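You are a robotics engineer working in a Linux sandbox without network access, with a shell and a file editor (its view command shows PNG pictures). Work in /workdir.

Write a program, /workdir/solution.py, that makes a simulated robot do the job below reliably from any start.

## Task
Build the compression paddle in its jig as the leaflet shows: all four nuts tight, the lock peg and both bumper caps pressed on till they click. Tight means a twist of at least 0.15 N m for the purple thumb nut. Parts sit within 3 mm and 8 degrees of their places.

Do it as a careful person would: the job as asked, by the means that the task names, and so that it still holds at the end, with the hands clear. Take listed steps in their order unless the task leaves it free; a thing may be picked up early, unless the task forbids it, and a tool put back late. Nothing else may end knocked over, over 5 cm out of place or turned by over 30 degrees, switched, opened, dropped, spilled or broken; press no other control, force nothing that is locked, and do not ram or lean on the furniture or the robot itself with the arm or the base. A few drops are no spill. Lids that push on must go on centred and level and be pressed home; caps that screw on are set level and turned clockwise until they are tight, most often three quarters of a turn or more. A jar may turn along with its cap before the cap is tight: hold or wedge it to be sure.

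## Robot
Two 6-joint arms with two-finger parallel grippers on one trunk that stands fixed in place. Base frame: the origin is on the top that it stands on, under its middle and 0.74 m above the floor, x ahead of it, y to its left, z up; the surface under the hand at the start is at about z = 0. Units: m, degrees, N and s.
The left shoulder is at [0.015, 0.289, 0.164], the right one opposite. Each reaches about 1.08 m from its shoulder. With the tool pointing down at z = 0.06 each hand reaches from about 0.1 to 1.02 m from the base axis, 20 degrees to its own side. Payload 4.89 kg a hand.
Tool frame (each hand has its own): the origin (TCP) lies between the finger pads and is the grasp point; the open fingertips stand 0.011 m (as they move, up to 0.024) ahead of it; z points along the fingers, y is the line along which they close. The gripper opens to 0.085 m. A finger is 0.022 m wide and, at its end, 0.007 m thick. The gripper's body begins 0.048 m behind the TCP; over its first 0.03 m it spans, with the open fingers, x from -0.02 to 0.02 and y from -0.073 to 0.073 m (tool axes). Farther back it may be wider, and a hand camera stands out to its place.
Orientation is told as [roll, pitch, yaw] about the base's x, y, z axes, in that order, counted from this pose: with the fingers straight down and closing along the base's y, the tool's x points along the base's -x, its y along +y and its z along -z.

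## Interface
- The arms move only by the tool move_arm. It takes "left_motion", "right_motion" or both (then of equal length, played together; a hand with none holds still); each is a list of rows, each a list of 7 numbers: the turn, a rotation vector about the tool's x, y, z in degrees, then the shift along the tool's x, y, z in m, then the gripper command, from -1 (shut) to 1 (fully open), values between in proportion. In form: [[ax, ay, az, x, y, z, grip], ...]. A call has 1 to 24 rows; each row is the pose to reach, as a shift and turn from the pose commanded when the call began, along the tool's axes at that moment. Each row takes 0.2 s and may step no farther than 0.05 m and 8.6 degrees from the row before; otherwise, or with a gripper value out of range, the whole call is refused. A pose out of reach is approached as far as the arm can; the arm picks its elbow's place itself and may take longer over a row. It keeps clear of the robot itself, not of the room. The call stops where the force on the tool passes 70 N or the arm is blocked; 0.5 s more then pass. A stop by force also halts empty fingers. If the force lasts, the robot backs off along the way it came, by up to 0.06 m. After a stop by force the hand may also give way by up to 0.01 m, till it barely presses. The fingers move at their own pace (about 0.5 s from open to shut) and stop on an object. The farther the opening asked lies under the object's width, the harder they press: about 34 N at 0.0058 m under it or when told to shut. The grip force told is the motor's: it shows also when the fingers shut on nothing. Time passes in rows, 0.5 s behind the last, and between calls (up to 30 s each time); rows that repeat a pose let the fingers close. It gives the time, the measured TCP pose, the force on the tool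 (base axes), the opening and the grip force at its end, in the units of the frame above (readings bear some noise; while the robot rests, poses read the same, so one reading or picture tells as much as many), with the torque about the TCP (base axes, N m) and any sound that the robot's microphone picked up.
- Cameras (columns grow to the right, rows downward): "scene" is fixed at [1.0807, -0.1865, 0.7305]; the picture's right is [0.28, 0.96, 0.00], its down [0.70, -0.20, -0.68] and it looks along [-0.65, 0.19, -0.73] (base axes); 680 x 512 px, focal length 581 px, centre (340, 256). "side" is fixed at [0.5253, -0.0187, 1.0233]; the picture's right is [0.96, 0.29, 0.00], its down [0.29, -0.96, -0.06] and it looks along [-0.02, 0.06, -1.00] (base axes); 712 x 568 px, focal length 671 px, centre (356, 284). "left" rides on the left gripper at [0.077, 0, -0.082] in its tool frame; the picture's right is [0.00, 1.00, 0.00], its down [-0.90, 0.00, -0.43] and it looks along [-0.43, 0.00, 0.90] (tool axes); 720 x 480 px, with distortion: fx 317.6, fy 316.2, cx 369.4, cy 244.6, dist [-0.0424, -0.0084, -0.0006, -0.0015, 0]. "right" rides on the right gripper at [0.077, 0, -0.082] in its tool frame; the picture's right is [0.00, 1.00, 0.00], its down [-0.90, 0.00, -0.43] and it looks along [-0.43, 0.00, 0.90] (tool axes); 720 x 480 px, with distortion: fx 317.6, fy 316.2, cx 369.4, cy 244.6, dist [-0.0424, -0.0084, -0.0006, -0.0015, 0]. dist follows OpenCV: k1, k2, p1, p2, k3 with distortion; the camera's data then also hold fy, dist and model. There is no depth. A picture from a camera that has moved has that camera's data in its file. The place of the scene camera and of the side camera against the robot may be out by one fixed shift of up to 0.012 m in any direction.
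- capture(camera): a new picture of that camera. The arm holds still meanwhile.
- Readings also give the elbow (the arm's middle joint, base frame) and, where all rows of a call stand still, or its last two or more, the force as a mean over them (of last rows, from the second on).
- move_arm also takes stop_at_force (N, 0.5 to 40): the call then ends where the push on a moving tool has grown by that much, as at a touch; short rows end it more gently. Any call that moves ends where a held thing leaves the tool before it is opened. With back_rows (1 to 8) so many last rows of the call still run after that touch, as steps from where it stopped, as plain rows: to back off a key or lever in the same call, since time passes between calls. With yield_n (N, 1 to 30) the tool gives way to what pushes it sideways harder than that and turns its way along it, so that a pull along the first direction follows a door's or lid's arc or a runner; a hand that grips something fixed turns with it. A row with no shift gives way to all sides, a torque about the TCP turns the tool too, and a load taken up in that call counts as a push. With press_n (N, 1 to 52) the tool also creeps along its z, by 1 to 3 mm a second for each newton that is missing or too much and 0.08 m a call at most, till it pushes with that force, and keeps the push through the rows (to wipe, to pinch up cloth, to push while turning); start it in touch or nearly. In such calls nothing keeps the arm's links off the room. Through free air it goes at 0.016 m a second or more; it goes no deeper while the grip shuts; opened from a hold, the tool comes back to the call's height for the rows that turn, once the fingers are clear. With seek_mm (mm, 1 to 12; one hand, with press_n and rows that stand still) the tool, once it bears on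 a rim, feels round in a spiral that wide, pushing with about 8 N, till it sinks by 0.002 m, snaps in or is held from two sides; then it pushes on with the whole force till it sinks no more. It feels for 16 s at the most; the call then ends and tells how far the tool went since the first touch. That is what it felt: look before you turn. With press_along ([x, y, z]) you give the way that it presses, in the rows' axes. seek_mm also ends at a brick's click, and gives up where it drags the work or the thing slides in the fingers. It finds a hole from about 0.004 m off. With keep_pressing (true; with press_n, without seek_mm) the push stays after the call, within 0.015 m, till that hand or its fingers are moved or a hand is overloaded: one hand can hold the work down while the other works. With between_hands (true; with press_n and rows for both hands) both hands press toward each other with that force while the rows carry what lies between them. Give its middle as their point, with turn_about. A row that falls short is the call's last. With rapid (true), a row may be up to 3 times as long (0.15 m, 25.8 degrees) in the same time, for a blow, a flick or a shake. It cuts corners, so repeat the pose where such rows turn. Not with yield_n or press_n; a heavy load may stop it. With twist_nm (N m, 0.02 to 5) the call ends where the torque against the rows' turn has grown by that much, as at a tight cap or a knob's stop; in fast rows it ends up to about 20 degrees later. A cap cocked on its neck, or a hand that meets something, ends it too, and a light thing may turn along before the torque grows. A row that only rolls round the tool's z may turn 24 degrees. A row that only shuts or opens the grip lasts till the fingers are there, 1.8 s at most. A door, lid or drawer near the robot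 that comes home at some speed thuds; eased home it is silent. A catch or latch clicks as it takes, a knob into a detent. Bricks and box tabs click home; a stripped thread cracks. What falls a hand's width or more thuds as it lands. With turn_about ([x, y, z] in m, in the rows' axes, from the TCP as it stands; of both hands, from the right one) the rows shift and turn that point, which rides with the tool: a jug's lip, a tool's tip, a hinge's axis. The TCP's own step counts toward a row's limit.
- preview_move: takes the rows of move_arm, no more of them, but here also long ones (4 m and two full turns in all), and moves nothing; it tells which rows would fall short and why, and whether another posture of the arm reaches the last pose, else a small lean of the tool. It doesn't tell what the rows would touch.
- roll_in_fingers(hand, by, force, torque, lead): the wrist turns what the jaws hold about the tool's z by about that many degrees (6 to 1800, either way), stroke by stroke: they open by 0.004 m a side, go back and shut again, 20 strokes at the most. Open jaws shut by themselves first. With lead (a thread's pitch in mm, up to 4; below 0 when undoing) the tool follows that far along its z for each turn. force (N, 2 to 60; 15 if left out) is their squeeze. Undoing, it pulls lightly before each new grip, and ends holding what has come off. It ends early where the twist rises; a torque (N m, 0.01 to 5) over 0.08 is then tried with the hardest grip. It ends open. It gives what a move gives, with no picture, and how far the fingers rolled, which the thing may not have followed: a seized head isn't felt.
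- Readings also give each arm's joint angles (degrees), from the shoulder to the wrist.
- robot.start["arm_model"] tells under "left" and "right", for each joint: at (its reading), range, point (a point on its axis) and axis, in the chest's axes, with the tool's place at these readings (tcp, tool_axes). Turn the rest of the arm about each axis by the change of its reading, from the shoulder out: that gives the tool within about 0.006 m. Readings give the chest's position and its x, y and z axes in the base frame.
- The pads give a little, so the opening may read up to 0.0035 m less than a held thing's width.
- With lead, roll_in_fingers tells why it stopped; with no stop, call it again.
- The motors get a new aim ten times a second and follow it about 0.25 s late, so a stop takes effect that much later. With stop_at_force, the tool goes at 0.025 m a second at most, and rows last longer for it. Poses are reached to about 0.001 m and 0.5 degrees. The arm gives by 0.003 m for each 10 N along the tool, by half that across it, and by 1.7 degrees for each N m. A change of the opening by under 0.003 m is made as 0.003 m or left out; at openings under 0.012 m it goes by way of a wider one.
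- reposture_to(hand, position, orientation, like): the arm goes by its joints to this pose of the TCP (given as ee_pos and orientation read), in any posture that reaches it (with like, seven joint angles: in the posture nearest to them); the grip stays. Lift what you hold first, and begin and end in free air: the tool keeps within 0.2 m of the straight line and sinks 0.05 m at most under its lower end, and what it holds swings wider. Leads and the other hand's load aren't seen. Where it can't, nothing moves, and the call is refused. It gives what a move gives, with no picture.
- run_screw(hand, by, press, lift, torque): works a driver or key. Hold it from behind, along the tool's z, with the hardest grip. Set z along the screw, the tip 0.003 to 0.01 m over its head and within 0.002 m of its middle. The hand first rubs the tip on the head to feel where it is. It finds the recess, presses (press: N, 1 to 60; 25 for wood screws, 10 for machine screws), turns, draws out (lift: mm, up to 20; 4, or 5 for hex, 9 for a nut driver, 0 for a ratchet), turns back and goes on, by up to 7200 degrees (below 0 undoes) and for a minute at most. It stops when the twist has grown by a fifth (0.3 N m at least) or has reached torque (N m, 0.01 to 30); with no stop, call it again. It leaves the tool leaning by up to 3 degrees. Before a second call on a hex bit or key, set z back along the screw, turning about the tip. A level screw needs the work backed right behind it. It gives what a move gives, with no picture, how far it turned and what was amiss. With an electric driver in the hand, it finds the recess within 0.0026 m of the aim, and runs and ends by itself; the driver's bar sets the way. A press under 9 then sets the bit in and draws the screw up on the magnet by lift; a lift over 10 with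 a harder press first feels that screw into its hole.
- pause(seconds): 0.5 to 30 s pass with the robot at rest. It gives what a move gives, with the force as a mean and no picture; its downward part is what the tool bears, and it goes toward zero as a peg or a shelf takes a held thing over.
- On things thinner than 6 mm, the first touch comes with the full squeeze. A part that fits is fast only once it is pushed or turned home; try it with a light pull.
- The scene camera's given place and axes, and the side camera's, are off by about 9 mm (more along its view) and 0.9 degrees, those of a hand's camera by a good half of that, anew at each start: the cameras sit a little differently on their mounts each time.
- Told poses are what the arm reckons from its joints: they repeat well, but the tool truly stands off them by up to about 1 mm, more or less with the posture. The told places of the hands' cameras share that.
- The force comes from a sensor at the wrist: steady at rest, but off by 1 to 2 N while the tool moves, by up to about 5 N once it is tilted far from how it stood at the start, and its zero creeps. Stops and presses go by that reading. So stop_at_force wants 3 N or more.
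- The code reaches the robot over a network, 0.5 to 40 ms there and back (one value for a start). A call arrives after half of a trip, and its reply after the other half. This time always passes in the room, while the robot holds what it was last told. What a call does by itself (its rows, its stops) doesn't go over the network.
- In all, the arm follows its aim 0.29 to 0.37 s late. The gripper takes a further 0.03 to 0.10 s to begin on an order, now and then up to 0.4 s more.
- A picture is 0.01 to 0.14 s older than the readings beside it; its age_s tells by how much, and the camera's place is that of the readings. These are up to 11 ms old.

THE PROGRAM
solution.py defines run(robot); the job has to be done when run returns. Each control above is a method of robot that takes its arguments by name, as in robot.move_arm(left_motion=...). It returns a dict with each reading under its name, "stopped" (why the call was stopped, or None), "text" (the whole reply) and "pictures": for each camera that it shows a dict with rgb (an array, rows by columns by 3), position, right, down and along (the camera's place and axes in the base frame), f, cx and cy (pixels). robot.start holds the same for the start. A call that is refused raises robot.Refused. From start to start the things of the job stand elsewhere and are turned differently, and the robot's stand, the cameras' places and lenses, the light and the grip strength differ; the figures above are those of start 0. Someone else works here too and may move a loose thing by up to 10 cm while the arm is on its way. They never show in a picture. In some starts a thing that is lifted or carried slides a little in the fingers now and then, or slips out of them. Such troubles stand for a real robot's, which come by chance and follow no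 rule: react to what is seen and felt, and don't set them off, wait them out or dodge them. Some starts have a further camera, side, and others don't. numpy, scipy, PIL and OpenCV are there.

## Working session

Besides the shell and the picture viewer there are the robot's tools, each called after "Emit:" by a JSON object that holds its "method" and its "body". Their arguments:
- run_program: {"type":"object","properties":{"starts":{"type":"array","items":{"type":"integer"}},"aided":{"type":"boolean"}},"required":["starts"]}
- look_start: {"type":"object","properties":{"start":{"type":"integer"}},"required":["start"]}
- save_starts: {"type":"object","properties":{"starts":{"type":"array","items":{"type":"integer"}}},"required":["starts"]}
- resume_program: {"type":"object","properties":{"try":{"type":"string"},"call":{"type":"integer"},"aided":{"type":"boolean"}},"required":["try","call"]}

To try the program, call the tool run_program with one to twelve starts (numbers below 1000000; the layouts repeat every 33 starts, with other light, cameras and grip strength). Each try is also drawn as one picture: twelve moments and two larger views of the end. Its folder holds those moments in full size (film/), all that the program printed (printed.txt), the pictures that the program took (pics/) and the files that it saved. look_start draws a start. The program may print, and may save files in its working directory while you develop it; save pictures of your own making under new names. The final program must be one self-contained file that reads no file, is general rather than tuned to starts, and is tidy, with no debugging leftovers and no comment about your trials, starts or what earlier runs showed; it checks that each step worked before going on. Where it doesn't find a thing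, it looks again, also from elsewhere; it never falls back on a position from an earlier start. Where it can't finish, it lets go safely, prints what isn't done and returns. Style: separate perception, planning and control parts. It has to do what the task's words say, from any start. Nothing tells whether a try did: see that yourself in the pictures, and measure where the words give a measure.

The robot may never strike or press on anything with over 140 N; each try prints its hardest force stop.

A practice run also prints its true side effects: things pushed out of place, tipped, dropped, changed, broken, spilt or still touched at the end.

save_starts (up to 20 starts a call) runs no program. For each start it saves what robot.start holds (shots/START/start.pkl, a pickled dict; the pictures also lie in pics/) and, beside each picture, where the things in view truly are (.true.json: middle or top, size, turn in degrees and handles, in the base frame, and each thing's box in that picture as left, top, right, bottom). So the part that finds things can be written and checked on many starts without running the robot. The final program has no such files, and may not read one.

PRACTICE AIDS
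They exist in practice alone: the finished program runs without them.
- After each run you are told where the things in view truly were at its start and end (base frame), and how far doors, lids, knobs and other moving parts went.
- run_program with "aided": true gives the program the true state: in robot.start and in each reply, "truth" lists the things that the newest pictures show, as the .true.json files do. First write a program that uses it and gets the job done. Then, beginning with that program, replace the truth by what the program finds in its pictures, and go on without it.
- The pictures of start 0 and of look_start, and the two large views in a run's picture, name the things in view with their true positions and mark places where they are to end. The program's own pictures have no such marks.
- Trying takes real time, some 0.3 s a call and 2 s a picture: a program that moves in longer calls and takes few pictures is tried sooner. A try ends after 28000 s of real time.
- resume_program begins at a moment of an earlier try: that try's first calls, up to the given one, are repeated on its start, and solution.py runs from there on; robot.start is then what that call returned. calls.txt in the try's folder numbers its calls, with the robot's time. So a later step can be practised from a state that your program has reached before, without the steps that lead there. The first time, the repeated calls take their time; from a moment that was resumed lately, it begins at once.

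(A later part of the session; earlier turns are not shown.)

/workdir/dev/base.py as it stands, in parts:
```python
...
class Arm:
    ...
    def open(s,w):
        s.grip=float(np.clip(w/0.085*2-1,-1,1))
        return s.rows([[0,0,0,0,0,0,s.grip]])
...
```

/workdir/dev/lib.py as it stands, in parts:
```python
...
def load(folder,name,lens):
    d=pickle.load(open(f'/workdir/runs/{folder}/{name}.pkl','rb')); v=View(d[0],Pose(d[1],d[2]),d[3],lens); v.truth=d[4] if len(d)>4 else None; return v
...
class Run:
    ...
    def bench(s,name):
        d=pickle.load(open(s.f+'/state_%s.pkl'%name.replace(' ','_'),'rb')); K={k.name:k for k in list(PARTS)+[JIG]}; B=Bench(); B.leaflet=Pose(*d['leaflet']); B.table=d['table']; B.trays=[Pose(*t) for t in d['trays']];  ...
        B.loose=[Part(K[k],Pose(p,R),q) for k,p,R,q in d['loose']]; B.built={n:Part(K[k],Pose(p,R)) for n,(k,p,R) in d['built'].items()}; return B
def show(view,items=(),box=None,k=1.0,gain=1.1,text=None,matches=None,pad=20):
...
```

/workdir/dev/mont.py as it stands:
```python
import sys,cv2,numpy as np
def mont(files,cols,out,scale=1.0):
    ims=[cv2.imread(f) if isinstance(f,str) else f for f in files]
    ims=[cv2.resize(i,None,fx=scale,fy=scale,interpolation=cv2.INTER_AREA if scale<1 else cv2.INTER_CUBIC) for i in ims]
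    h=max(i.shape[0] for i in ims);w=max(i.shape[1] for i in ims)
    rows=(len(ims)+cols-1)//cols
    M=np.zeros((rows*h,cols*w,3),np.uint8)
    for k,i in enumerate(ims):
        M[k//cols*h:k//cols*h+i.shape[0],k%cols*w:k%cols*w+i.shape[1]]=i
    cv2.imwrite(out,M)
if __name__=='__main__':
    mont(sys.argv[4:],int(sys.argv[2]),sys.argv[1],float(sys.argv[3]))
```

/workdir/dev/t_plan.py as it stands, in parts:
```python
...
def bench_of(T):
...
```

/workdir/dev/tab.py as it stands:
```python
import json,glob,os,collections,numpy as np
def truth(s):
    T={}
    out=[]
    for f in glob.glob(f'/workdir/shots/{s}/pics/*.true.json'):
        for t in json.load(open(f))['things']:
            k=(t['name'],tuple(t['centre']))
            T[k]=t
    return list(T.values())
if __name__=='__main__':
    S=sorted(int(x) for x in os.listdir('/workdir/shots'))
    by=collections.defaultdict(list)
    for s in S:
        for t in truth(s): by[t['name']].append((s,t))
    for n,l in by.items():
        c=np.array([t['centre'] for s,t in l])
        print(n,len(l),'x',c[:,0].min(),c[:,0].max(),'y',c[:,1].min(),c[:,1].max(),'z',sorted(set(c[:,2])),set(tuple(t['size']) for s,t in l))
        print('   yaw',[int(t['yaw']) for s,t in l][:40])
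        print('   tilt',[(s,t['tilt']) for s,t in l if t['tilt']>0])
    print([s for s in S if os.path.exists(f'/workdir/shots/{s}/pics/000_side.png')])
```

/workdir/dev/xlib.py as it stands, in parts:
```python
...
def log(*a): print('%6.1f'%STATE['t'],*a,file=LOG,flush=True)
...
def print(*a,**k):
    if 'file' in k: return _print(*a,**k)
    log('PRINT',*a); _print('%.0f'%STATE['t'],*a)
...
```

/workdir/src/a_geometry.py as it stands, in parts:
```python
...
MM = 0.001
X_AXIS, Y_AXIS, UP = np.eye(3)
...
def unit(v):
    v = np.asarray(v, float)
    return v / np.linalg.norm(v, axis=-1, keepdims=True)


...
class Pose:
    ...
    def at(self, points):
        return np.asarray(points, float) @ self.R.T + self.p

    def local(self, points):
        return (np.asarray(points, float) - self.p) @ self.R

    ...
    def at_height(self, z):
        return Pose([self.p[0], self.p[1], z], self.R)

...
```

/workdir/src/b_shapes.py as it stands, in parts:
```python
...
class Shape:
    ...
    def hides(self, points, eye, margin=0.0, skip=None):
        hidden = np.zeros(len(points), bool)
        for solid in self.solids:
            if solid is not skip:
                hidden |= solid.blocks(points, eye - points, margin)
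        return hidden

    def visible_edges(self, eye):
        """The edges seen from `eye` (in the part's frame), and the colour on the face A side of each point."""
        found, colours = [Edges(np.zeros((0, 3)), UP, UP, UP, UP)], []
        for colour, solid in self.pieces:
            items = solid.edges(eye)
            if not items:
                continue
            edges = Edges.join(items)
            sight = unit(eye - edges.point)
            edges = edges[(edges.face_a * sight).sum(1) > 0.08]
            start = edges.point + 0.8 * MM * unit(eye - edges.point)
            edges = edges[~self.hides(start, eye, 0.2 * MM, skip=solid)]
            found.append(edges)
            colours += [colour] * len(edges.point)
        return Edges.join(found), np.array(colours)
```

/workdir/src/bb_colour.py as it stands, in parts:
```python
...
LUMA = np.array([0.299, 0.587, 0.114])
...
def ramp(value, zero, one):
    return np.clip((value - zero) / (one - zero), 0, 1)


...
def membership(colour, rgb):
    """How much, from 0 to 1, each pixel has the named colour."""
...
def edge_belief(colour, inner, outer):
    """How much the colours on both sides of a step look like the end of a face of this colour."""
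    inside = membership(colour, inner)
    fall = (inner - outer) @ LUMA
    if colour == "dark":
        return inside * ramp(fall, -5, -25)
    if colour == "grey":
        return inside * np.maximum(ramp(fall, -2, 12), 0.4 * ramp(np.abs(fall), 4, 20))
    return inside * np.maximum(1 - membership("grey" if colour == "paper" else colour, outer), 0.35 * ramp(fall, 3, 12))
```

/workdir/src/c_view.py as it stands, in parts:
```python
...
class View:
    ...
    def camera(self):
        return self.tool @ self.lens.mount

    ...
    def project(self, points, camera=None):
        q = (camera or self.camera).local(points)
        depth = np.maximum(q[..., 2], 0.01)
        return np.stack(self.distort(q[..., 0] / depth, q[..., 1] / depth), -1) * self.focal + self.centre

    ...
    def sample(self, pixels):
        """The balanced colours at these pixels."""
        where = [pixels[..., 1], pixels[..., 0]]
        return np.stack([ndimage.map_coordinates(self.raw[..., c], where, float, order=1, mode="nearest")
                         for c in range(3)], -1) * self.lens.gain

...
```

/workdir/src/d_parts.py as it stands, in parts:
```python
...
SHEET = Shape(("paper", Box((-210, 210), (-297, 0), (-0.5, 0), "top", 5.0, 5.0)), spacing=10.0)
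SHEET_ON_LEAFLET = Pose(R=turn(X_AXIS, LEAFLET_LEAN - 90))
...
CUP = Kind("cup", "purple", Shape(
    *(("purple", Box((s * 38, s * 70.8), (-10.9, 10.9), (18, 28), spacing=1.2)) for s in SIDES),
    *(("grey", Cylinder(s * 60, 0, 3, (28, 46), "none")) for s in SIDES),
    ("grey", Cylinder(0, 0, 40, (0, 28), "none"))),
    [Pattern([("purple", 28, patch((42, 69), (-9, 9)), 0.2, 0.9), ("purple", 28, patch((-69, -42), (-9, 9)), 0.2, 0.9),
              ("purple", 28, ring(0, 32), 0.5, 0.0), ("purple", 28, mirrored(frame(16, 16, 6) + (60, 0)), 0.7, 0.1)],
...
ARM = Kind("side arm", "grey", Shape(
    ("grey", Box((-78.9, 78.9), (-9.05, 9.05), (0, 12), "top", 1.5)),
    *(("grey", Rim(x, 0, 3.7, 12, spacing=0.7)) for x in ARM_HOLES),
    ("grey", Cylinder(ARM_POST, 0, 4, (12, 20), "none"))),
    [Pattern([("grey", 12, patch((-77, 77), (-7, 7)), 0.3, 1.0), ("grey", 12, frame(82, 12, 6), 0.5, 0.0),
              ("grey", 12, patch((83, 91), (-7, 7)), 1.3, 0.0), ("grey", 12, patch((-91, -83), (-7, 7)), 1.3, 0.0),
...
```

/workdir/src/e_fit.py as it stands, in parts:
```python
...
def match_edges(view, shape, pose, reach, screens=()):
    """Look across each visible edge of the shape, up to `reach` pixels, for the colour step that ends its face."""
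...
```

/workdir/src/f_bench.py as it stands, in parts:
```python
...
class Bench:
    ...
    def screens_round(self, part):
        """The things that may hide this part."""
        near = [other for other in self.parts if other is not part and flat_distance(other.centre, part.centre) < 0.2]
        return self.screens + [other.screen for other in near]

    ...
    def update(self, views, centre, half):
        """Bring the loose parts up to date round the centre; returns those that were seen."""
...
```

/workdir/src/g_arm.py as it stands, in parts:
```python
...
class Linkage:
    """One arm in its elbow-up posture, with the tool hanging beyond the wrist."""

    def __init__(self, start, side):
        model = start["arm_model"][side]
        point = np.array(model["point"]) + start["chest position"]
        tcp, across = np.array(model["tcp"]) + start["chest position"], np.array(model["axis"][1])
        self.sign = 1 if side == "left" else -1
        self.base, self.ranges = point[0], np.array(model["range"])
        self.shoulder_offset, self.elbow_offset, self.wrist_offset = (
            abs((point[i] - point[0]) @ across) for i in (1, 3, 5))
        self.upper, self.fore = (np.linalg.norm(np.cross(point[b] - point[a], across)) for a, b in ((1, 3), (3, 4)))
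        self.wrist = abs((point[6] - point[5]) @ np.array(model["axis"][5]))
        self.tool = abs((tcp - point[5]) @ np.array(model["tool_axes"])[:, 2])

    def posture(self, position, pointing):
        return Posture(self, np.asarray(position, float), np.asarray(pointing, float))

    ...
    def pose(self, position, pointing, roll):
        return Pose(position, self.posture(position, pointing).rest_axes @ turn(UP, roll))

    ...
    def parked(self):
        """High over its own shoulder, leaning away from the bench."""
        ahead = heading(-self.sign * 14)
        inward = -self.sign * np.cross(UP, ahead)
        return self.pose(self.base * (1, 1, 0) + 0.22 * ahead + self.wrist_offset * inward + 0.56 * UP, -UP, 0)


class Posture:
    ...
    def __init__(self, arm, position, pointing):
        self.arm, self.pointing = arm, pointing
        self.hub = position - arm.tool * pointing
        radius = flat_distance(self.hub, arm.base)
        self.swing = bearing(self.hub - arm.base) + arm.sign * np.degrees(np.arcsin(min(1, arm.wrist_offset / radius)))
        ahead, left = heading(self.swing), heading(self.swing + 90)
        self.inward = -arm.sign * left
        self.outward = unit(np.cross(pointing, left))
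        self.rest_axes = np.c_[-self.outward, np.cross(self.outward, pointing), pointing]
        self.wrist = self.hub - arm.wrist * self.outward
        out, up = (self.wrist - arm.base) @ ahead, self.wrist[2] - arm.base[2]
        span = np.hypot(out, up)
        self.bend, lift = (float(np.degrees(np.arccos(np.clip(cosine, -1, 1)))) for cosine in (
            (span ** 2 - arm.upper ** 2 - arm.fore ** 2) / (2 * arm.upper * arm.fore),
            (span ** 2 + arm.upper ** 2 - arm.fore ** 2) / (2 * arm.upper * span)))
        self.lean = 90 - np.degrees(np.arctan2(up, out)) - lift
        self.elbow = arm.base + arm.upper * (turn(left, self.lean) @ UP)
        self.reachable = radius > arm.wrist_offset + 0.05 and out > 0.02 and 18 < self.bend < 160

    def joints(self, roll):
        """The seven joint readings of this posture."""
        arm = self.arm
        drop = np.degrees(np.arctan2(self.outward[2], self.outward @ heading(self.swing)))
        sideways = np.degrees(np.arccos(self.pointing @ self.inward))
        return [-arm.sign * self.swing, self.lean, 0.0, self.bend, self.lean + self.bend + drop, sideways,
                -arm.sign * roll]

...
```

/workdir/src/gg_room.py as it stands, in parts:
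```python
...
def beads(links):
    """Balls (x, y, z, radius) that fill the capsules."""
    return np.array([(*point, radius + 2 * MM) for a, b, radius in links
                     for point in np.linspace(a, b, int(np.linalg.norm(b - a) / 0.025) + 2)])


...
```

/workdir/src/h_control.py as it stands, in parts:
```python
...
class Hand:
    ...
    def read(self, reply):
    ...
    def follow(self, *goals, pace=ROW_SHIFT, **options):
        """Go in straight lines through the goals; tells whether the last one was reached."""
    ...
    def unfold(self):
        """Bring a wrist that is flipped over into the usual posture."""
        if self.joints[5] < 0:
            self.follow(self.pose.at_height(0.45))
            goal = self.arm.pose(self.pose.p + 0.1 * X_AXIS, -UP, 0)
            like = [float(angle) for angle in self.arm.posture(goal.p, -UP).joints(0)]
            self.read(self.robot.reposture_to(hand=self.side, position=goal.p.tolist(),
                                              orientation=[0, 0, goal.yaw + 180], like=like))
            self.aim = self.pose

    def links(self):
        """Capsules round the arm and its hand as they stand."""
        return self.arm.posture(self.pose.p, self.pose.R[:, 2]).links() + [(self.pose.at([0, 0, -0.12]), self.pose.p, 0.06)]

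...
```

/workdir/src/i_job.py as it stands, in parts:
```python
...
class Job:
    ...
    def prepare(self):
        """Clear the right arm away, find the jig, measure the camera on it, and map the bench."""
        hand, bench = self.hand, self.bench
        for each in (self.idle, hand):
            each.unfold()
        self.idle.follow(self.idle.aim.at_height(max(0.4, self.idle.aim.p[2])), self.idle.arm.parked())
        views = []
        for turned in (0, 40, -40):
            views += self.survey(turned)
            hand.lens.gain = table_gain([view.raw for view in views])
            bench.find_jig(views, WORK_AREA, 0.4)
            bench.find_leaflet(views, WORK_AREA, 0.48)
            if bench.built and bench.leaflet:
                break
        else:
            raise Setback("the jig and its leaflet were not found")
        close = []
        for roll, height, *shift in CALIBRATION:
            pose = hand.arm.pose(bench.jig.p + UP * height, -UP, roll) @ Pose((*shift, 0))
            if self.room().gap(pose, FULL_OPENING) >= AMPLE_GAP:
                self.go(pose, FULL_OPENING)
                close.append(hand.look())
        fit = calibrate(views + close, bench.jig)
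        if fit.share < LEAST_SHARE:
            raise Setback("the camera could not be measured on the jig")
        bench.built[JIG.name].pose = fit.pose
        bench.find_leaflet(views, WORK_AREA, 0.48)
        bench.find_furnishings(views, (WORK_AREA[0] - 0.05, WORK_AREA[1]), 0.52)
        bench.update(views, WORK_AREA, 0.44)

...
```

View /workdir/start0/pics/000_scene.png

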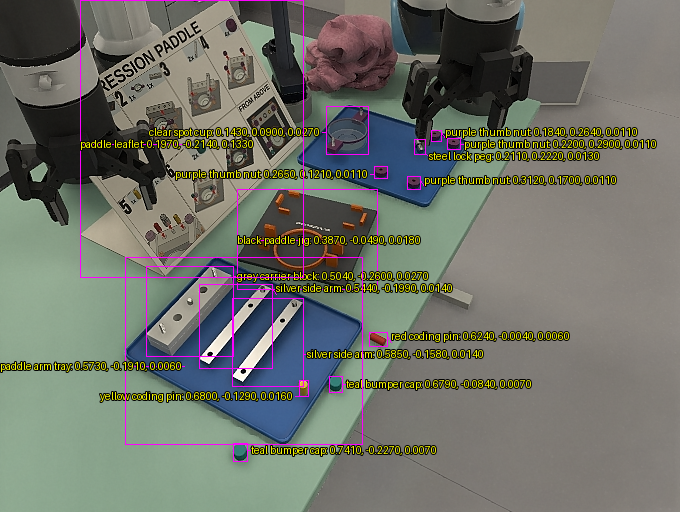

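```bash
cd /workdir && head -30 runs/013_start5/calls.txt | cut -c1-200; python3 - <<'E'
import cv2,numpy as np,glob
fs=sorted(glob.glob('/workdir/runs/013_start5/film/*.png'))[:3]
ims=[cv2.imread(f) for f in fs]; print([i.shape for i in ims])
cv2.imwrite('/tmp/a.png',np.hstack(ims))
import pickle
for s in range(33):
    st=pickle.load(open(f'/workdir/shots/{s}/start.pkl','rb'))
    print(s,np.round(st['right_ee_pos'],2),np.round(st['right_joint angles']),np.round(st['left_ee_pos'],2),np.round(st['left_joint angles']))
E
```

```text
1 1.5 s move_arm
2 6.5 s reposture_to
3 8.5 s move_arm
4 11.8 s move_arm
5 11.8 s capture
6 15.8 s move_arm
7 15.9 s capture
8 18.6 s move_arm
9 18.6 s capture
10 22.7 s move_arm
11 22.7 s capture
12 26.8 s move_arm
13 26.8 s capture
14 31.6 s move_arm
15 31.6 s capture
16 33.9 s move_arm
17 33.9 s capture
18 36.2 s move_arm
19 36.3 s capture
20 38.5 s move_arm
21 38.6 s capture
22 40.9 s move_arm
23 40.9 s capture
24 43.2 s move_arm
25 43.2 s capture
26 45.5 s move_arm
27 45.6 s capture
28 67.2 s move_arm
29 67.2 s capture
30 71.4 s move_arm
[(400, 640, 3), (400, 640, 3), (400, 640, 3)]
0 [ 0.55 -0.31  0.28] [ -3.  -1.   0. 100. 100.  90.  -3.] [0.55 0.11 0.31] [19. 10.  0. 85. 95. 90. 19.]
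1 [ 0.37 -0.2   0.27] [ 14. -32.   0. 135. 131.  90.  14.] [0.55 0.13 0.27] [ 17.   9.   0.  92. 101.  90.  17.]
2 [ 0.44 -0.18  0.29] [ 15.  -8.   0. 106.  97.  90.  15.] [0.66 0.34 0.27] [-5. 14.  0. 86. 99. 90. -6.]
3 [ 0.41 -0.23  0.27] [  8. -15.   0. 114.  99.  90.   8.] [0.64 0.23 0.3 ] [ 5. 14.  0. 80. 94. 90.  5.]
4 [ 0.34 -0.19  0.22] [ 18. -19.   0. 125. 105.  90.  18.] [0.53 0.19 0.34] [12.  2.  0. 90. 91. 90. 12.]
5 [ 0.34 -0.18  0.35] [  19.    7.    0.   82.  269.  -90. -161.] [0.55 0.1  0.27] [ 20.  11.   0.  89. 100.  90.  20.]
6 [ 0.33 -0.2   0.29] [ 16. -23.   0. 117.  94.  90.  16.] [0.58 0.16 0.27] [ 13.  11.   0.  89. 100.  90.  13.]
7 [ 0.53 -0.18  0.25] [ 12.   4.   0. 100. 104.  90.  12.] [0.61 0.22 0.29] [ 7. 10.  0. 87. 97. 90.  7.]
8 [ 0.66 -0.26  0.24] [  3.  17.   0.  85. 103.  90.   3.] [0.56 0.24 0.25] [  6.   5.   0. 100. 105.  90.   6.]
9 [ 0.35 -0.17  0.24] [ 21. -16.   0. 119. 103.  90.  21.] [0.54 0.16 0.24] [ 15.   7.   0.  98. 105.  90.  15.]
10 [ 0.4  -0.26  0.32] [  5. -20.   0. 110.  90.  90.   5.] [0.55 0.11 0.35] [19. 10.  0. 80. 89. 90. 19.]
11 [ 0.61 -0.18  0.26] [ 10.  14.   0.  88. 102.  90.  10.] [0.51 0.24 0.34] [ 6. -4.  0. 95. 91. 90.  6.]
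12 [ 0.41 -0.24  0.32] [  7. -17.   0. 109.  92.  90.   7.] [0.54 0.14 0.32] [16.  7.  0. 86. 93. 90. 16.]
13 [ 0.43 -0.21  0.35] [ 11. -13.   0. 101.  88.  90.  11.] [0.62 0.13 0.24] [ 15.  18.   0.  84. 103.  90.  15.]
14 [ 0.31 -0.23  0.3 ] [ 12. -29.   0. 118.  89.  90.  12.] [0.55 0.13 0.33] [17.  8.  0. 84. 92. 90. 17.]
15 [ 0.32 -0.22  0.27] [ 14. -26.   0. 121.  95.  90.  14.] [0.52 0.2  0.24] [ 10.   2.   0. 103. 105.  90.  10.]
16 [ 0.53 -0.18  0.27] [ 12.   4.   0.  97. 101.  90.  12.] [0.52 0.32 0.34] [-4. -5.  0. 96. 90. 90. -4.]
17 [ 0.41 -0.25  0.26] [  6. -17.   0. 117. 100.  90.   6.] [0.54 0.16 0.26] [ 14.   6.   0.  96. 102.  90.  14.]
18 [ 0.53 -0.19  0.32] [12.  2.  0. 91. 93. 90. 12.] [0.56 0.21 0.26] [  8.   5.   0.  97. 102.  90.   8.]
19 [ 0.33 -0.21  0.28] [ 16. -24.   0. 118.  94.  90.  16.] [0.55 0.11 0.26] [ 19.  10.   0.  91. 101.  90.  19.]
20 [ 0.34 -0.19  0.28] [ 18. -22.   0. 117.  96.  90.  17.] [0.52 0.2  0.29] [10.  1.  0. 97. 98. 90. 10.]
21 [ 0.37 -0.2   0.17] [ 14. -13.   0. 128. 115.  90.  14.] [0.63 0.16 0.29] [12. 16.  0. 80. 96. 90. 13.]
22 [ 0.49 -0.27  0.29] [  2.  -8.   0. 105.  98.  90.   1.] [0.64 0.19 0.25] [  9.  17.   0.  84. 101.  90.   9.]
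23 [ 0.42 -0.21  0.32] [ 11. -13.   0. 105.  92.  90.  11.] [0.59 0.21 0.24] [  8.  10.   0.  94. 105.  90.   8.]
24 [ 0.33 -0.21  0.27] [ 15. -25.   0. 120.  95.  90.  14.] [0.54 0.14 0.25] [ 16.   8.   0.  96. 104.  90.  16.]
25 [ 0.6  -0.32  0.33] [-3.  6.  0. 86. 92. 90. -3.] [0.54 0.16 0.27] [ 15.   6.   0.  95. 101.  90.  15.]
26 [ 0.61 -0.31  0.28] [-3.  7.  0. 92. 99. 90. -3.] [0.55 0.26 0.29] [ 3.  1.  0. 97. 98. 90.  3.]
27 [ 0.41 -0.24  0.33] [  8. -16.   0. 106.  89.  90.   8.] [0.57 0.24 0.32] [ 5.  4.  0. 90. 93. 90.  5.]
28 [ 0.44 -0.18  0.33] [ 15.  -8.   0. 100.  92.  90.  15.] [0.62 0.27 0.31] [ 2. 10.  0. 84. 94. 90.  2.]
29 [ 0.34 -0.19  0.35] [ 17. -22.   0. 107.  85.  90.  17.] [0.53 0.19 0.31] [11.  2.  0. 94. 96. 90. 11.]
30 [ 0.5  -0.26  0.33] [ 3. -7.  0. 99. 93. 90.  3.] [0.6  0.25 0.29] [ 3.  9.  0. 89. 98. 90.  3.]
31 [ 0.43 -0.19  0.28] [ 13. -10.   0. 108.  98.  90.  13.] [0.55 0.11 0.28] [19. 10.  0. 88. 99. 90. 19.]
32 [ 0.48 -0.29  0.31] [ -1. -10.   0. 104.  94.  90.  -1.] [0.59 0.16 0.32] [12. 11.  0. 81. 92. 90. 12.]
```

View /tmp/a.png

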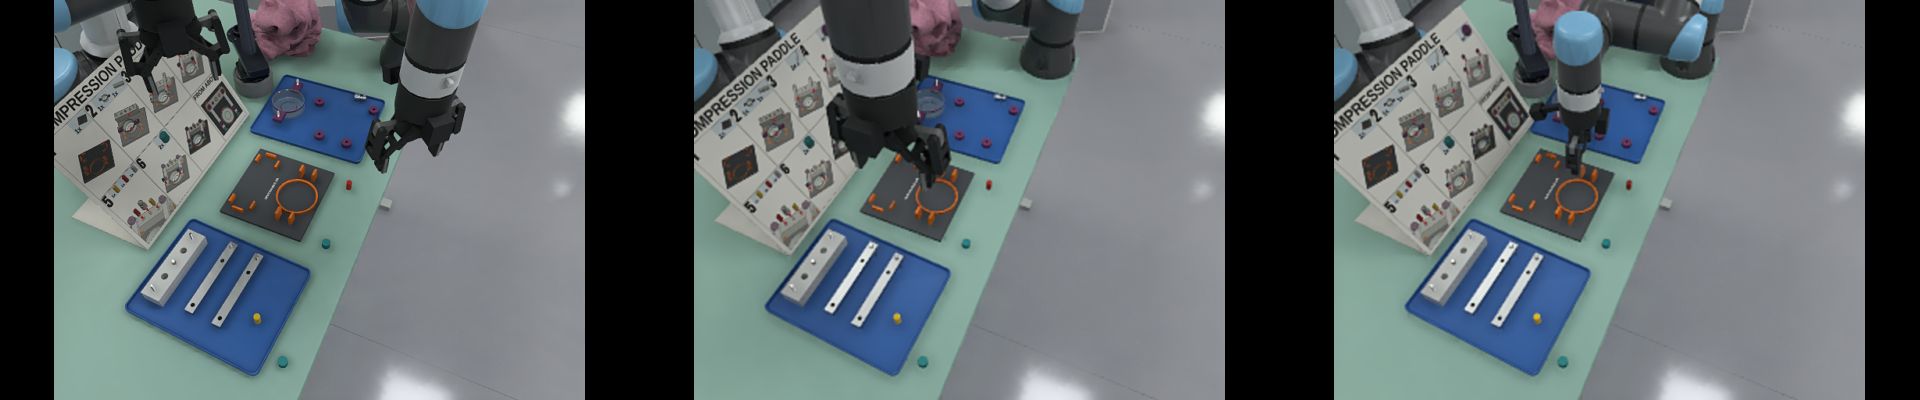

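```bash
cd /workdir/dev && cat > t_park.py <<'E'
from t_plan import *
for s in list(range(33))+[33,38-33+33]:
    try: st=pickle.load(open(f'/workdir/shots/{s}/start.pkl','rb'))
    except: continue
    arm=Linkage(st,'right'); B=bench_of(truth(s)); tree=cKDTree((B.leaflet@SHEET_ON_LEAFLET).at(SHEET.skin))
    flipped=st['right_joint angles'][5]<0
    if flipped: arm.wrist*=-1
    def gap(p):
        po=arm.posture(p,-UP); m=beads(po.links()[1:]); d=tree.query(m[:,:3])[0]-m[:,3]; return d.min()*1000,po.lean,po.swing,tree.query(p)[0]*1000
    p0=np.array(st['right_ee_pos']); up=np.r_[p0[:2],max(.4,p0[2])] if not flipped else np.r_[p0[:2],.45]; pk=arm.parked().p
    g=np.array([gap(p) for a,b in((p0,up),(up,pk)) for p in np.linspace(a,b,12)])
    print(s,'flip' if flipped else '','start gap %.0f lean %.0f swing %.0f'%tuple(g[0,:3]),'| up %.0f lean %.0f'%tuple(g[11,:2]),'| min %.0f park %.0f lean %.0f'%(g[:,0].min(),g[-1,0],g[-1,1]),'tcp %.0f'%g[:,3].min())
E
python3 t_park.py; python3 - <<'E'
import pickle,numpy as np
for a,b in((0,33),(1,34),(0,66),(2,35)):
    for s in (a,b):
        st=pickle.load(open(f'/workdir/shots/{s}/start.pkl','rb')); print(s,np.round(st['right_ee_pos'],3),np.round(st['left_ee_pos'],3),np.round(st['chest position'],3))
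E
```

```text
0  start gap 44 lean -1 swing -3 | up 44 lean -1 | min 44 park 96 lean -25 tcp 231
1  start gap 34 lean -5 swing 14 | up 49 lean -16 | min 34 park 52 lean -37 tcp 198
2  start gap 42 lean -8 swing 15 | up 42 lean -8 | min 42 park 54 lean -25 tcp 258
3  start gap 40 lean -15 swing 8 | up 40 lean -15 | min 40 park 57 lean -25 tcp 207
4  start gap 60 lean -19 swing 18 | up 60 lean -20 | min 52 park 52 lean -25 tcp 161
5 flip start gap 25 lean 7 swing 19 | up 21 lean 9 | min 21 park 29 lean -1 tcp 227
6  start gap 58 lean -23 swing 16 | up 58 lean -22 | min 53 park 53 lean -25 tcp 178
7  start gap 66 lean 4 swing 12 | up 67 lean 3 | min 66 park 96 lean -25 tcp 262
8  start gap 66 lean 17 swing 3 | up 67 lean 17 | min 66 park 131 lean -25 tcp 263
9  start gap 64 lean -16 swing 21 | up 65 lean -17 | min 53 park 53 lean -25 tcp 192
10  start gap 52 lean -19 swing 5 | up 51 lean -18 | min 51 park 72 lean -25 tcp 200
11  start gap 41 lean 14 swing 10 | up 41 lean 13 | min 41 park 92 lean -25 tcp 288
12  start gap 48 lean -17 swing 7 | up 47 lean -16 | min 47 park 65 lean -25 tcp 199
13  start gap 38 lean -13 swing 11 | up 38 lean -12 | min 38 park 53 lean -25 tcp 266
14  start gap 54 lean -29 swing 12 | up 54 lean -27 | min 54 park 59 lean -25 tcp 154
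15  start gap 59 lean -26 swing 14 | up 59 lean -25 | min 59 park 59 lean -25 tcp 157
16  start gap 63 lean 3 swing 12 | up 64 lean 3 | min 63 park 93 lean -25 tcp 279
17  start gap 51 lean -17 swing 6 | up 51 lean -17 | min 51 park 70 lean -25 tcp 190
18  start gap 60 lean 2 swing 12 | up 59 lean 2 | min 59 park 92 lean -25 tcp 293
19  start gap 56 lean -24 swing 16 | up 56 lean -23 | min 53 park 53 lean -25 tcp 180
20  start gap 61 lean -22 swing 18 | up 61 lean -21 | min 54 park 54 lean -25 tcp 186
21  start gap 47 lean -13 swing 14 | up 51 lean -17 | min 47 park 53 lean -25 tcp 153
22  start gap 45 lean -8 swing 2 | up 45 lean -8 | min 45 park 83 lean -25 tcp 218
23  start gap 39 lean -13 swing 11 | up 38 lean -12 | min 38 park 53 lean -25 tcp 245
24  start gap 55 lean -25 swing 15 | up 55 lean -24 | min 54 park 54 lean -25 tcp 146
25  start gap 75 lean 6 swing -3 | up 74 lean 7 | min 74 park 131 lean -25 tcp 240
26  start gap 74 lean 7 swing -3 | up 74 lean 7 | min 74 park 131 lean -25 tcp 242
27  start gap 40 lean -16 swing 8 | up 39 lean -15 | min 39 park 57 lean -25 tcp 244
28  start gap 52 lean -8 swing 15 | up 51 lean -8 | min 51 park 62 lean -25 tcp 281
29  start gap 63 lean -22 swing 18 | up 63 lean -21 | min 56 park 56 lean -25 tcp 222
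30  start gap 57 lean -7 swing 3 | up 57 lean -6 | min 57 park 91 lean -25 tcp 225
31  start gap 43 lean -10 swing 13 | up 43 lean -10 | min 43 park 56 lean -25 tcp 243
32  start gap 58 lean -10 swing -1 | up 58 lean -10 | min 58 park 96 lean -25 tcp 191
33  start gap 44 lean 13 swing -5 | up 43 lean 13 | min 43 park 112 lean -25 tcp 259
0 [ 0.548 -0.313  0.282] [0.55  0.11  0.306] [-0.     0.     0.164]
33 [ 0.651 -0.332  0.291] [0.532 0.178 0.302] [-0.     0.     0.164]
1 [ 0.374 -0.202  0.272] [0.546 0.127 0.268] [ 0.    -0.     0.164]
34 [ 0.374 -0.202  0.168] [0.544 0.138 0.315] [0.    0.    0.164]
0 [ 0.548 -0.313  0.282] [0.55  0.11  0.306] [-0.     0.     0.164]
66 [ 0.566 -0.371  0.28 ] [0.641 0.178 0.249] [-0.     0.     0.164]
2 [ 0.438 -0.182  0.292] [0.659 0.342 0.27 ] [-0.    -0.     0.164]
35 [ 0.424 -0.214  0.305] [0.586 0.265 0.316] [ 0.    -0.     0.164]
```

```bash
cd /workdir/dev && python3 - <<'E'
from t_plan import *
import os
seen=set()
for s in sorted(map(int,os.listdir('/workdir/shots'))):
    st=pickle.load(open(f'/workdir/shots/{s}/start.pkl','rb'))
    for side in('left','right'):
        a=Linkage(st,side); k=tuple(np.round([a.shoulder_offset,a.elbow_offset,a.wrist_offset,a.upper,a.fore,a.wrist,a.tool],3))
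        o=st[side+'_orientation']
        if k not in seen or np.abs(o).max()>1: print(s,side,k,o,np.round(st[side+'_joint angles']),np.round(a.base,3)); seen.add(k)
E
```

```text
0 left (np.float64(0.138), np.float64(0.007), np.float64(0.134), np.float64(0.425), np.float64(0.392), np.float64(0.1), np.float64(0.242)) [0.0, 0.0, 0.0] [19. 10.  0. 85. 95. 90. 19.] [0.06 0.42 0.16]
1 right (np.float64(0.138), np.float64(0.007), np.float64(0.134), np.float64(0.425), np.float64(0.392), np.float64(0.1), np.float64(0.059)) [7.7, -27.6, -1.9] [ 14. -32.   0. 135. 131.  90.  14.] [ 0.06 -0.42  0.16]
3 right (np.float64(0.138), np.float64(0.007), np.float64(0.134), np.float64(0.425), np.float64(0.392), np.float64(0.1), np.float64(0.241)) [0.2, -0.2, 0.0] [  8. -15.   0. 114.  99.  90.   8.] [ 0.06 -0.42  0.16]
6 right (np.float64(0.138), np.float64(0.007), np.float64(0.134), np.float64(0.425), np.float64(0.392), np.float64(0.1), np.float64(0.243)) [0.1, 0.2, 0.0] [ 16. -23.   0. 117.  94.  90.  16.] [ 0.06 -0.42  0.16]
67 right (np.float64(0.138), np.float64(0.007), np.float64(0.134), np.float64(0.425), np.float64(0.392), np.float64(0.1), np.float64(0.058)) [7.7, -27.7, -1.8] [ 14. -32.   0. 135. 131.  90.  14.] [ 0.06 -0.42  0.16]
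```

```bash
cd /workdir && python3 - <<'E'
import re
p='src/g_arm.py'; s=open(p).read()
s=s.replace('''        self.wrist = abs((point[6] - point[5]) @ np.array(model["axis"][5]))
        self.tool = abs((tcp - point[5]) @ np.array(model["tool_axes"])[:, 2])
''','''        self.wrist = abs((point[6] - point[5]) @ np.array(model["axis"][5]))
        self.tool = abs((tcp - point[5]) @ np.array(model["axis"][6]))
        self.flipped = start[f"{side}_joint angles"][5] < 0
''')
s=s.replace('''        self.wrist = self.hub - arm.wrist * self.outward
''','''        self.wrist = self.hub + (1 if arm.flipped else -1) * arm.wrist * self.outward
''')
s=s.replace('''"""One arm in its elbow-up posture, with the tool hanging beyond the wrist."""''','''"""One arm in its elbow-up posture; the tool hangs beyond the wrist, unless that is `flipped`."""''')
open(p,'w').write(s)
p='src/h_control.py'; s=open(p).read()
s=s.replace('''        if self.joints[5] < 0:
            self.follow(self.pose.at_height(0.45))
''','''        if self.arm.flipped:
            self.follow(self.pose.at_height(0.45))
            self.arm.flipped = False
''')
open(p,'w').write(s)
p='src/i_job.py'; s=open(p).read()
s=s.replace('''        for each in (self.idle, hand):
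            each.unfold()
        self.idle.follow(self.idle.aim.at_height(max(0.4, self.idle.aim.p[2])), self.idle.arm.parked())
''','''        self.idle.follow(self.idle.aim.at_height(max(0.36, self.idle.aim.p[2])), self.idle.arm.parked())
        hand.unfold()
''')
open(p,'w').write(s)
E
cd dev && python3 - <<'E'
from t_plan import *
import os
seen=set()
for s in sorted(map(int,os.listdir('/workdir/shots'))):
    st=pickle.load(open(f'/workdir/shots/{s}/start.pkl','rb'))
    for side in('left','right'):
        a=Linkage(st,side); k=tuple(np.round([a.wrist,a.tool],3).tolist())
        if k not in seen: print(s,side,k); seen.add(k)
E
cat t_detect.py; grep -n "look\|PRINT" ../runs/013_start0/log.txt | tail -14
```

```text
0 left (0.1, 0.242)
from lib import *
import time,os
NAME={'cup':'spot cup','block':'block','side arm':'side arm','nut':'nut','cap':'cap','red pin':'red','yellow pin':'yellow','lock peg':'peg','jig':'jig'}
def judge(p,T):
    l=[t for t in T if NAME[p.kind.name] in t['name']]
    if not l: return 99,'?'
    t=min(l,key=lambda t:flat_distance(t['centre'],p.centre)); d=flat_distance(t['centre'],p.centre)*1000
    if p.kind.radius: ang=wrap(bearing(p.pose.R[:,2])-t['yaw']) if p.pose.tilt>20 else 0
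    else: ang=wrap(p.pose.yaw-t['yaw']-(90 if p.kind is ARM else 0)); ang=ang if p.kind is ARM else wrap(2*ang)/2
    bad=d>2.5 or abs(p.pose.tilt-t['tilt'])>20 or (abs(ang)>3 and not p.kind.radius)
    return d,'%s%s %.2f'%('**' if bad else '',p.kind.name[:4],p.quality)+(' d%.1f a%d t%d at %s'%(d,round(ang),round(p.pose.tilt),p.centre[:2]) if bad else '')
def build(f):
    L=Lens(); V=[load(f,f'survey{k}',L) for k in range(1,6)]; C=[load(f,f'calib{k}',L) for k in range(7)]; L.gain=table_gain([v.raw for v in V]); T=things(V+C)
    B=Bench(); t0=time.time(); B.find_jig(V,(0.4,-0.03),0.4); B.built['jig'].pose=calibrate(V+C,B.jig).pose; B.find_leaflet(V,(0.4,-0.03),0.48)
    B.find_furnishings(V,(0.35,-0.03),0.52); t1=time.time(); B.update(V,(0.42,-0.03),0.44)
    return B,L,V,T,(t1-t0,time.time()-t1)
if __name__=='__main__':
  for f in sys.argv[1:]:
    B,L,V,T,tt=build(f); print(f,np.array(tt))
    lf=[t for t in T if 'leaf' in t['name']][0]; print(' leaf',(B.leaflet.at([0,-.0965,0])-lf['centre'])[:2]*1000,wrap(B.leaflet.yaw-lf['yaw']+180).__round__(1),'trays',[(min(flat_distance(t['centre'],p.p) for t in T if 'tray' in t['name'])*1000).__round__(1) for p in B.trays],'clutter',len(B.clutter),B.clutter.max(0) if len(B.clutter) else '')
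    print('  ',len(B.loose),' | '.join(judge(p,T)[1] for p in B.loose))
    for k in range(4):
        if not os.path.exists(f'/workdir/runs/{f}/near{k}.pkl'): continue
        v=load(f,f'near{k}',L); t0=time.time(); seen=B.update([v],v.tool.p,0.13); print('   near%d %.1fs %d'%(k,time.time()-t0,len(B.loose)),' | '.join(judge(p,T)[1] for p in seen))
76: 166.0   look 31 recover/look_round/look_at
77: 168.9   look 32 recover/look_round/look_at
78: 174.4   look 33 fetch/close_in/look_at
79: 174.4 PRINT right arm: there is no room to take the part
80: 179.4   look 34 recover/look_round/look_at
81: 182.4   look 35 recover/look_round/look_at
82: 187.8   look 36 fetch/close_in/look_at
83: 190.8   look 37 fetch/close_in/look_round/look_at
84: 193.9   look 38 fetch/close_in/look_round/look_at
85: 199.2   look 39 fetch/close_in/look_at
86: 199.2 PRINT right arm: there is no room to take the part
87: 204.4   look 40 recover/look_round/look_at
88: 207.3   look 41 recover/look_round/look_at
89: 207.3 PRINT not done: right arm
```

```bash
cd /workdir/dev && cat > t_ph.py <<'E'
from lib import *
R=Run('013_start0'); B=R.bench('right arm'); v=R[30]
print([(p.kind.name,p.centre*1000,round(p.quality,2)) for p in B.loose if p.kind is ARM])
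arm=[p for p in B.loose if p.kind is ARM][0]
seen=B.update([v],arm.centre,0.12)
print([(p.kind.name,p.centre*1000,round(p.quality,2)) for p in seen])
a=show(v,[p.screen for p in seen],k=1.2)
R=Run('013_start1'); 
import subprocess; print(subprocess.getoutput('grep look ../runs/013_start1/log.txt | sed -n 13,22p'))
B=R.bench('cup'); v=R[12]; cup=[p for p in B.loose if p.kind is CUP][0]
b=show(v,[cup.screen],k=1.2)
cv2.imwrite('/tmp/a.png',np.hstack([a,b]))
E
python3 t_ph.py
```

```text
[('side arm', array([ 565.66, -138.94,   10.  ]), 0.44), ('side arm', array([ 584.88, -157.47,   10.  ]), 0.91), ('side arm', array([ 617.99, -190.55,   10.  ]), 0.14)]
[('side arm', array([ 584.88, -157.51,   10.  ]), 0.94), ('cap', array([678.61, -83.45,   7.  ]), 0.95), ('yellow pin', array([ 678.9 , -128.56,   16.  ]), 0.64)]
  63.0   look 12 fetch/close_in/look_at
  67.0   look 13 fetch/close_in/look_round/look_at
  70.0   look 14 fetch/close_in/look_round/look_at
  79.6   look 15 fetch/close_in/look_at
  83.5   look 16 fetch/close_in/look_round/look_at
  86.7   look 17 fetch/close_in/look_round/look_at
  94.9   look 18 fetch/close_in/look_at
  98.8   look 19 fetch/close_in/look_round/look_at
 101.7   look 20 fetch/close_in/look_round/look_at
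 111.1   look 21 fetch/close_in/look_at
```

View /tmp/a.png

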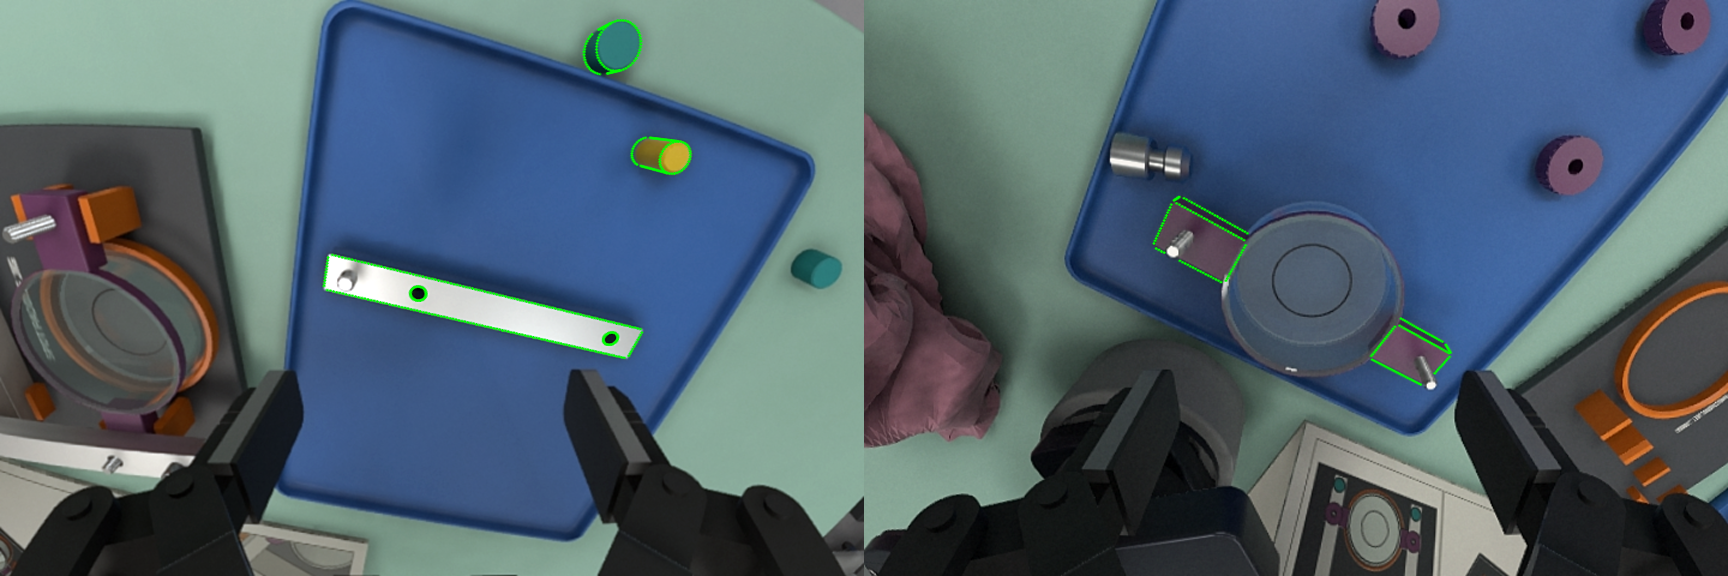

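```bash
cd /workdir/dev && grep -h "look 1[2-9]\|look 2[0-9]\|look 3[0-9]" ../runs/013_start4/log.txt | tr '\n' ';' | cut -c1-1200; cat > t_cup.py <<'E'
from lib import *
out=[]
for f,n,st in (('013_start1',12,'cup'),('013_start4',12,'cup'),('013_start0',13,'cup'),('013_start0',16,'block'),('013_start0',28,'right arm'),('013_start0',29,'right arm')):
    R=Run(f); B=R.bench(st); v=R[n]; cup=[p for p in B.parts if p.kind is CUP][0]
    m=match_edges(v,CUP.shape,cup.pose,3,B.screens_round(cup))
    c=v.project(cup.pose.at([0,0,.028])); r=int(.085*v.focal[0]/np.linalg.norm(v.camera.p-cup.centre))+10
    lo=np.clip(c-[r,r*.75],0,None).astype(int); hi=np.minimum(lo+[2*r,int(1.5*r)],[720,480])
    im=show(v,[],box=(*lo,*hi),k=620,gain=1.5,matches=m,text=f'{f} {n} {len(m.pixels)}/{m.looked_for}'); out.append(cv2.resize(im,(620,465)))
cv2.imwrite('/tmp/a.png',np.vstack([np.hstack(out[:3]),np.hstack(out[3:])]))
E
python3 t_cup.py
```

```text
  62.3   look 12 fetch/close_in/look_at;  66.4   look 13 fetch/close_in/look_round/look_at;  69.4   look 14 fetch/close_in/look_round/look_at;  77.2   look 15 fetch/close_in/look_at;  81.0   look 16 fetch/close_in/look_round/look_at;  84.2   look 17 fetch/close_in/look_round/look_at;  92.2   look 18 fetch/close_in/look_at;  96.0   look 19 fetch/close_in/look_round/look_at;  99.0   look 20 fetch/close_in/look_round/look_at; 107.1   look 21 fetch/close_in/look_at; 110.7   look 22 fetch/close_in/look_round/look_at; 113.7   look 23 fetch/close_in/look_round/look_at; 120.3   look 24 fetch/close_in/look_at; 127.1   look 25 fetch/close_in; 134.9   look 26 fetch/pick; 141.8   look 27 insert; 149.8   look 28 confirm/look_at; 152.9   look 29 confirm/look_at; 155.5   look 30 fetch/close_in/look_at; 160.7   look 31 fetch/close_in; 168.6   look 32 fetch/pick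; 175.1   look 33 insert; 183.2   look 34 confirm/look_at; 186.2   look 35 confirm/look_at; 188.5   look 36 fetch/close_in/look_at; 195.2   look 37 fetch/close_in; 202.2   look 38 fetch/pick; 210.7   look 39 insert;
```

View /tmp/a.png

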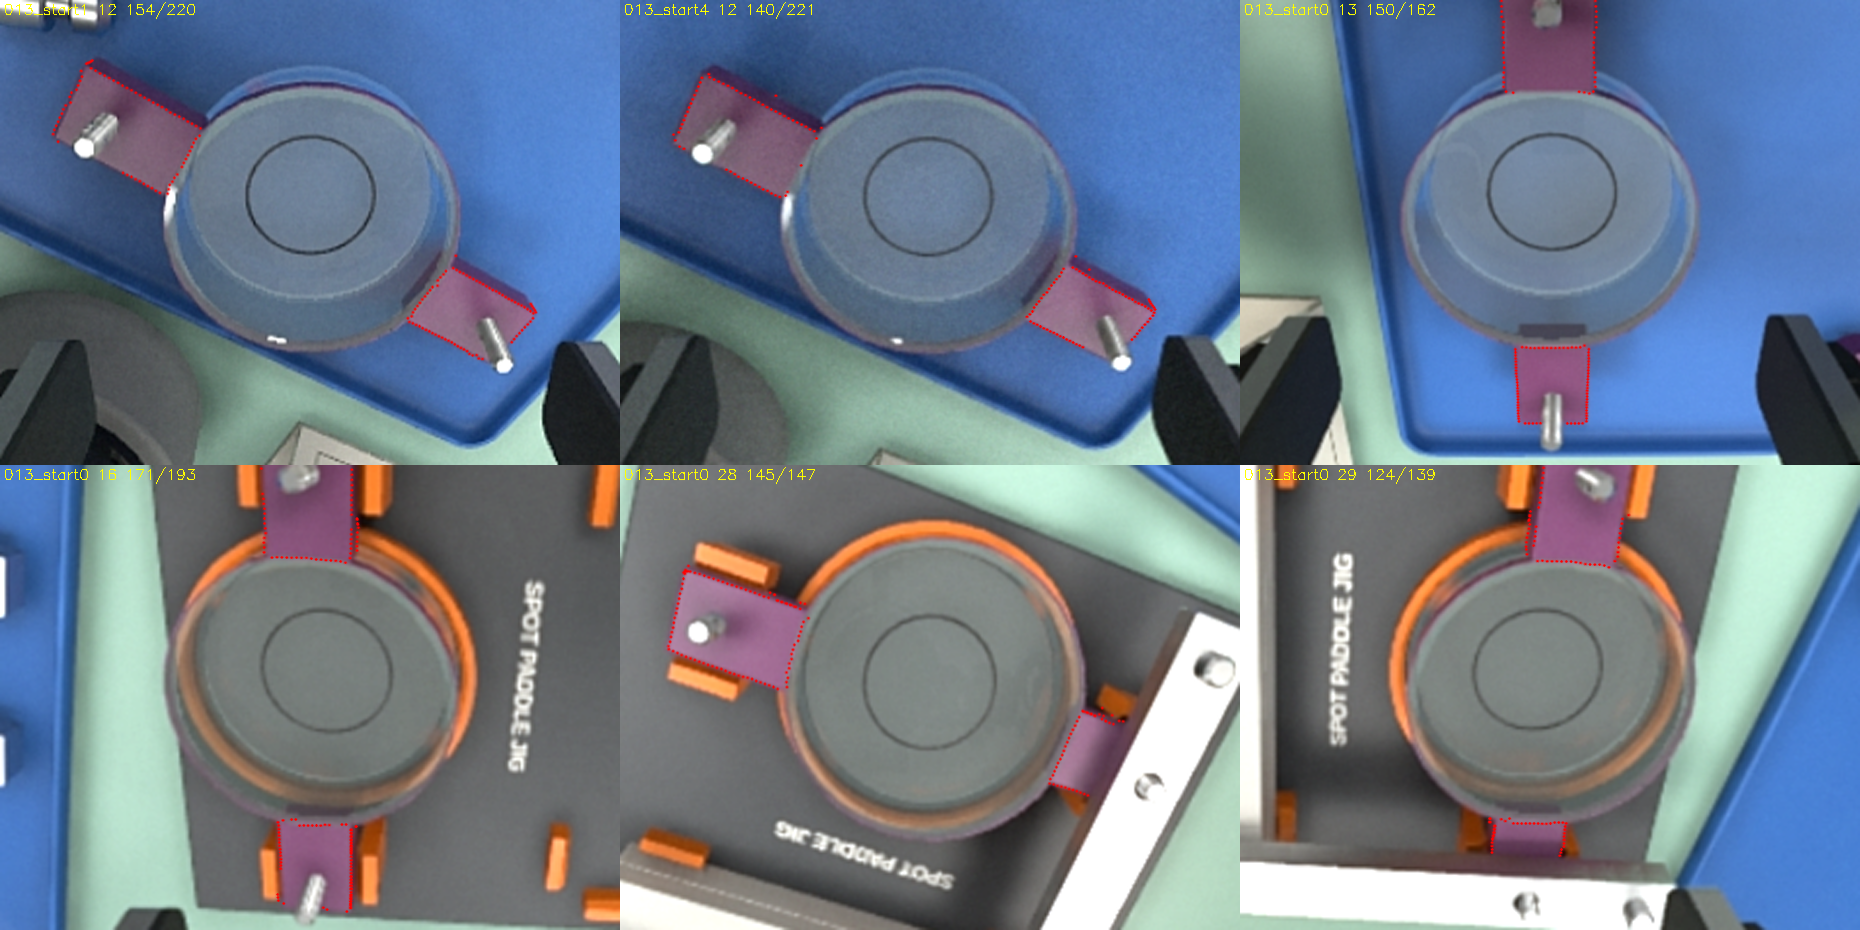

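```bash
cd /workdir && python3 - <<'E'
p='src/bb_colour.py'; s=open(p).read()
s=s.replace('''    inside = membership(colour, inner)
    fall = (inner - outer) @ LUMA
''','''    fall = (inner - outer) @ LUMA
    if colour == "clear":
        return ramp(fall, 0, 6)
    inside = membership(colour, inner)
''')
open(p,'w').write(s)
p='src/b_shapes.py'; s=open(p).read()
s=s.replace('''            start = edges.point + 0.8 * MM * unit(eye - edges.point)
            edges = edges[~self.hides(start, eye, 0.2 * MM, skip=solid)]
''','''            if colour != "clear":
                start = edges.point + 0.8 * MM * unit(eye - edges.point)
                edges = edges[~self.hides(start, eye, 0.2 * MM, skip=solid)]
''')
open(p,'w').write(s)
E
cd dev && cat > t_ring.py <<'E'
from lib import *
from scipy.optimize import least_squares
for f,ns,st in (('013_start0',(16,17),'block'),('013_start0',(22,23),'left arm'),('013_start0',(12,13),'cup'),('013_start4',(28,29),'block'),('013_start1',(12,13,14),'cup')):
    R=Run(f); B=R.bench(st); cup=[p for p in B.parts if p.kind is CUP][0]; V=[R[n] for n in ns]
    x=np.array([0,0,2.,20.]); a=np.radians(np.arange(0,360,4)); rad=np.c_[np.cos(a),np.sin(a),0*a]
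    pts=lambda x:cup.pose.at((rad*x[3]+x[:3])*MM)
    for reach in(8,4,2):
        obs=[]
        for v in V:
            P=v.project(pts(x)); N=unit(v.project(pts(x+[0,0,0,.1]))-P); o=np.arange(-reach,reach+.01,.1)
            L=ndimage.gaussian_filter1d(v.sample(P[:,None]+o[None,:,None]*N[:,None])@LUMA,5,axis=1); obs.append((v,P+o[L.argmin(1)][:,None]*N,N))
        r=least_squares(lambda x:np.concatenate([((v.project(pts(x))-P)*N).sum(1) for v,P,N in obs]),x,loss='cauchy',f_scale=.5); x=r.x
    t=[t for t in V[0].truth if 'cup' in t['name']][0]
    print(f,ns,x,np.median(abs(r.fun)),'true',cup.pose.local(t['centre'])*1000,cup.pose.p)
E
python3 t_ring.py
```

```text
013_start0 (16, 17) [ 0.47 -0.03  4.11 19.4 ] 0.0953976935733765 true [ 0.34  0.38 23.  ] [ 0.42 -0.07  0.01]
013_start0 (22, 23) [-0.27 -0.26  3.55 19.47] 0.0902946135720935 true [-0.33 -0.08 23.  ] [ 0.42 -0.07  0.01]
013_start0 (12, 13) [ 0.08  0.31  3.03 19.55] 0.19954350518966796 true [-0.15  0.52 23.  ] [0.14 0.09 0.  ]
013_start4 (28, 29) [ 0.17 -0.35  3.48 19.49] 0.09622223659844067 true [-0.55  0.04 23.  ] [ 0.39 -0.11  0.01]
013_start1 (12, 13, 14) [ 0.22 -0.12  3.67 19.45] 0.10222182448080908 true [-0.52 -0.21 23.  ] [0.11 0.06 0.  ]
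```

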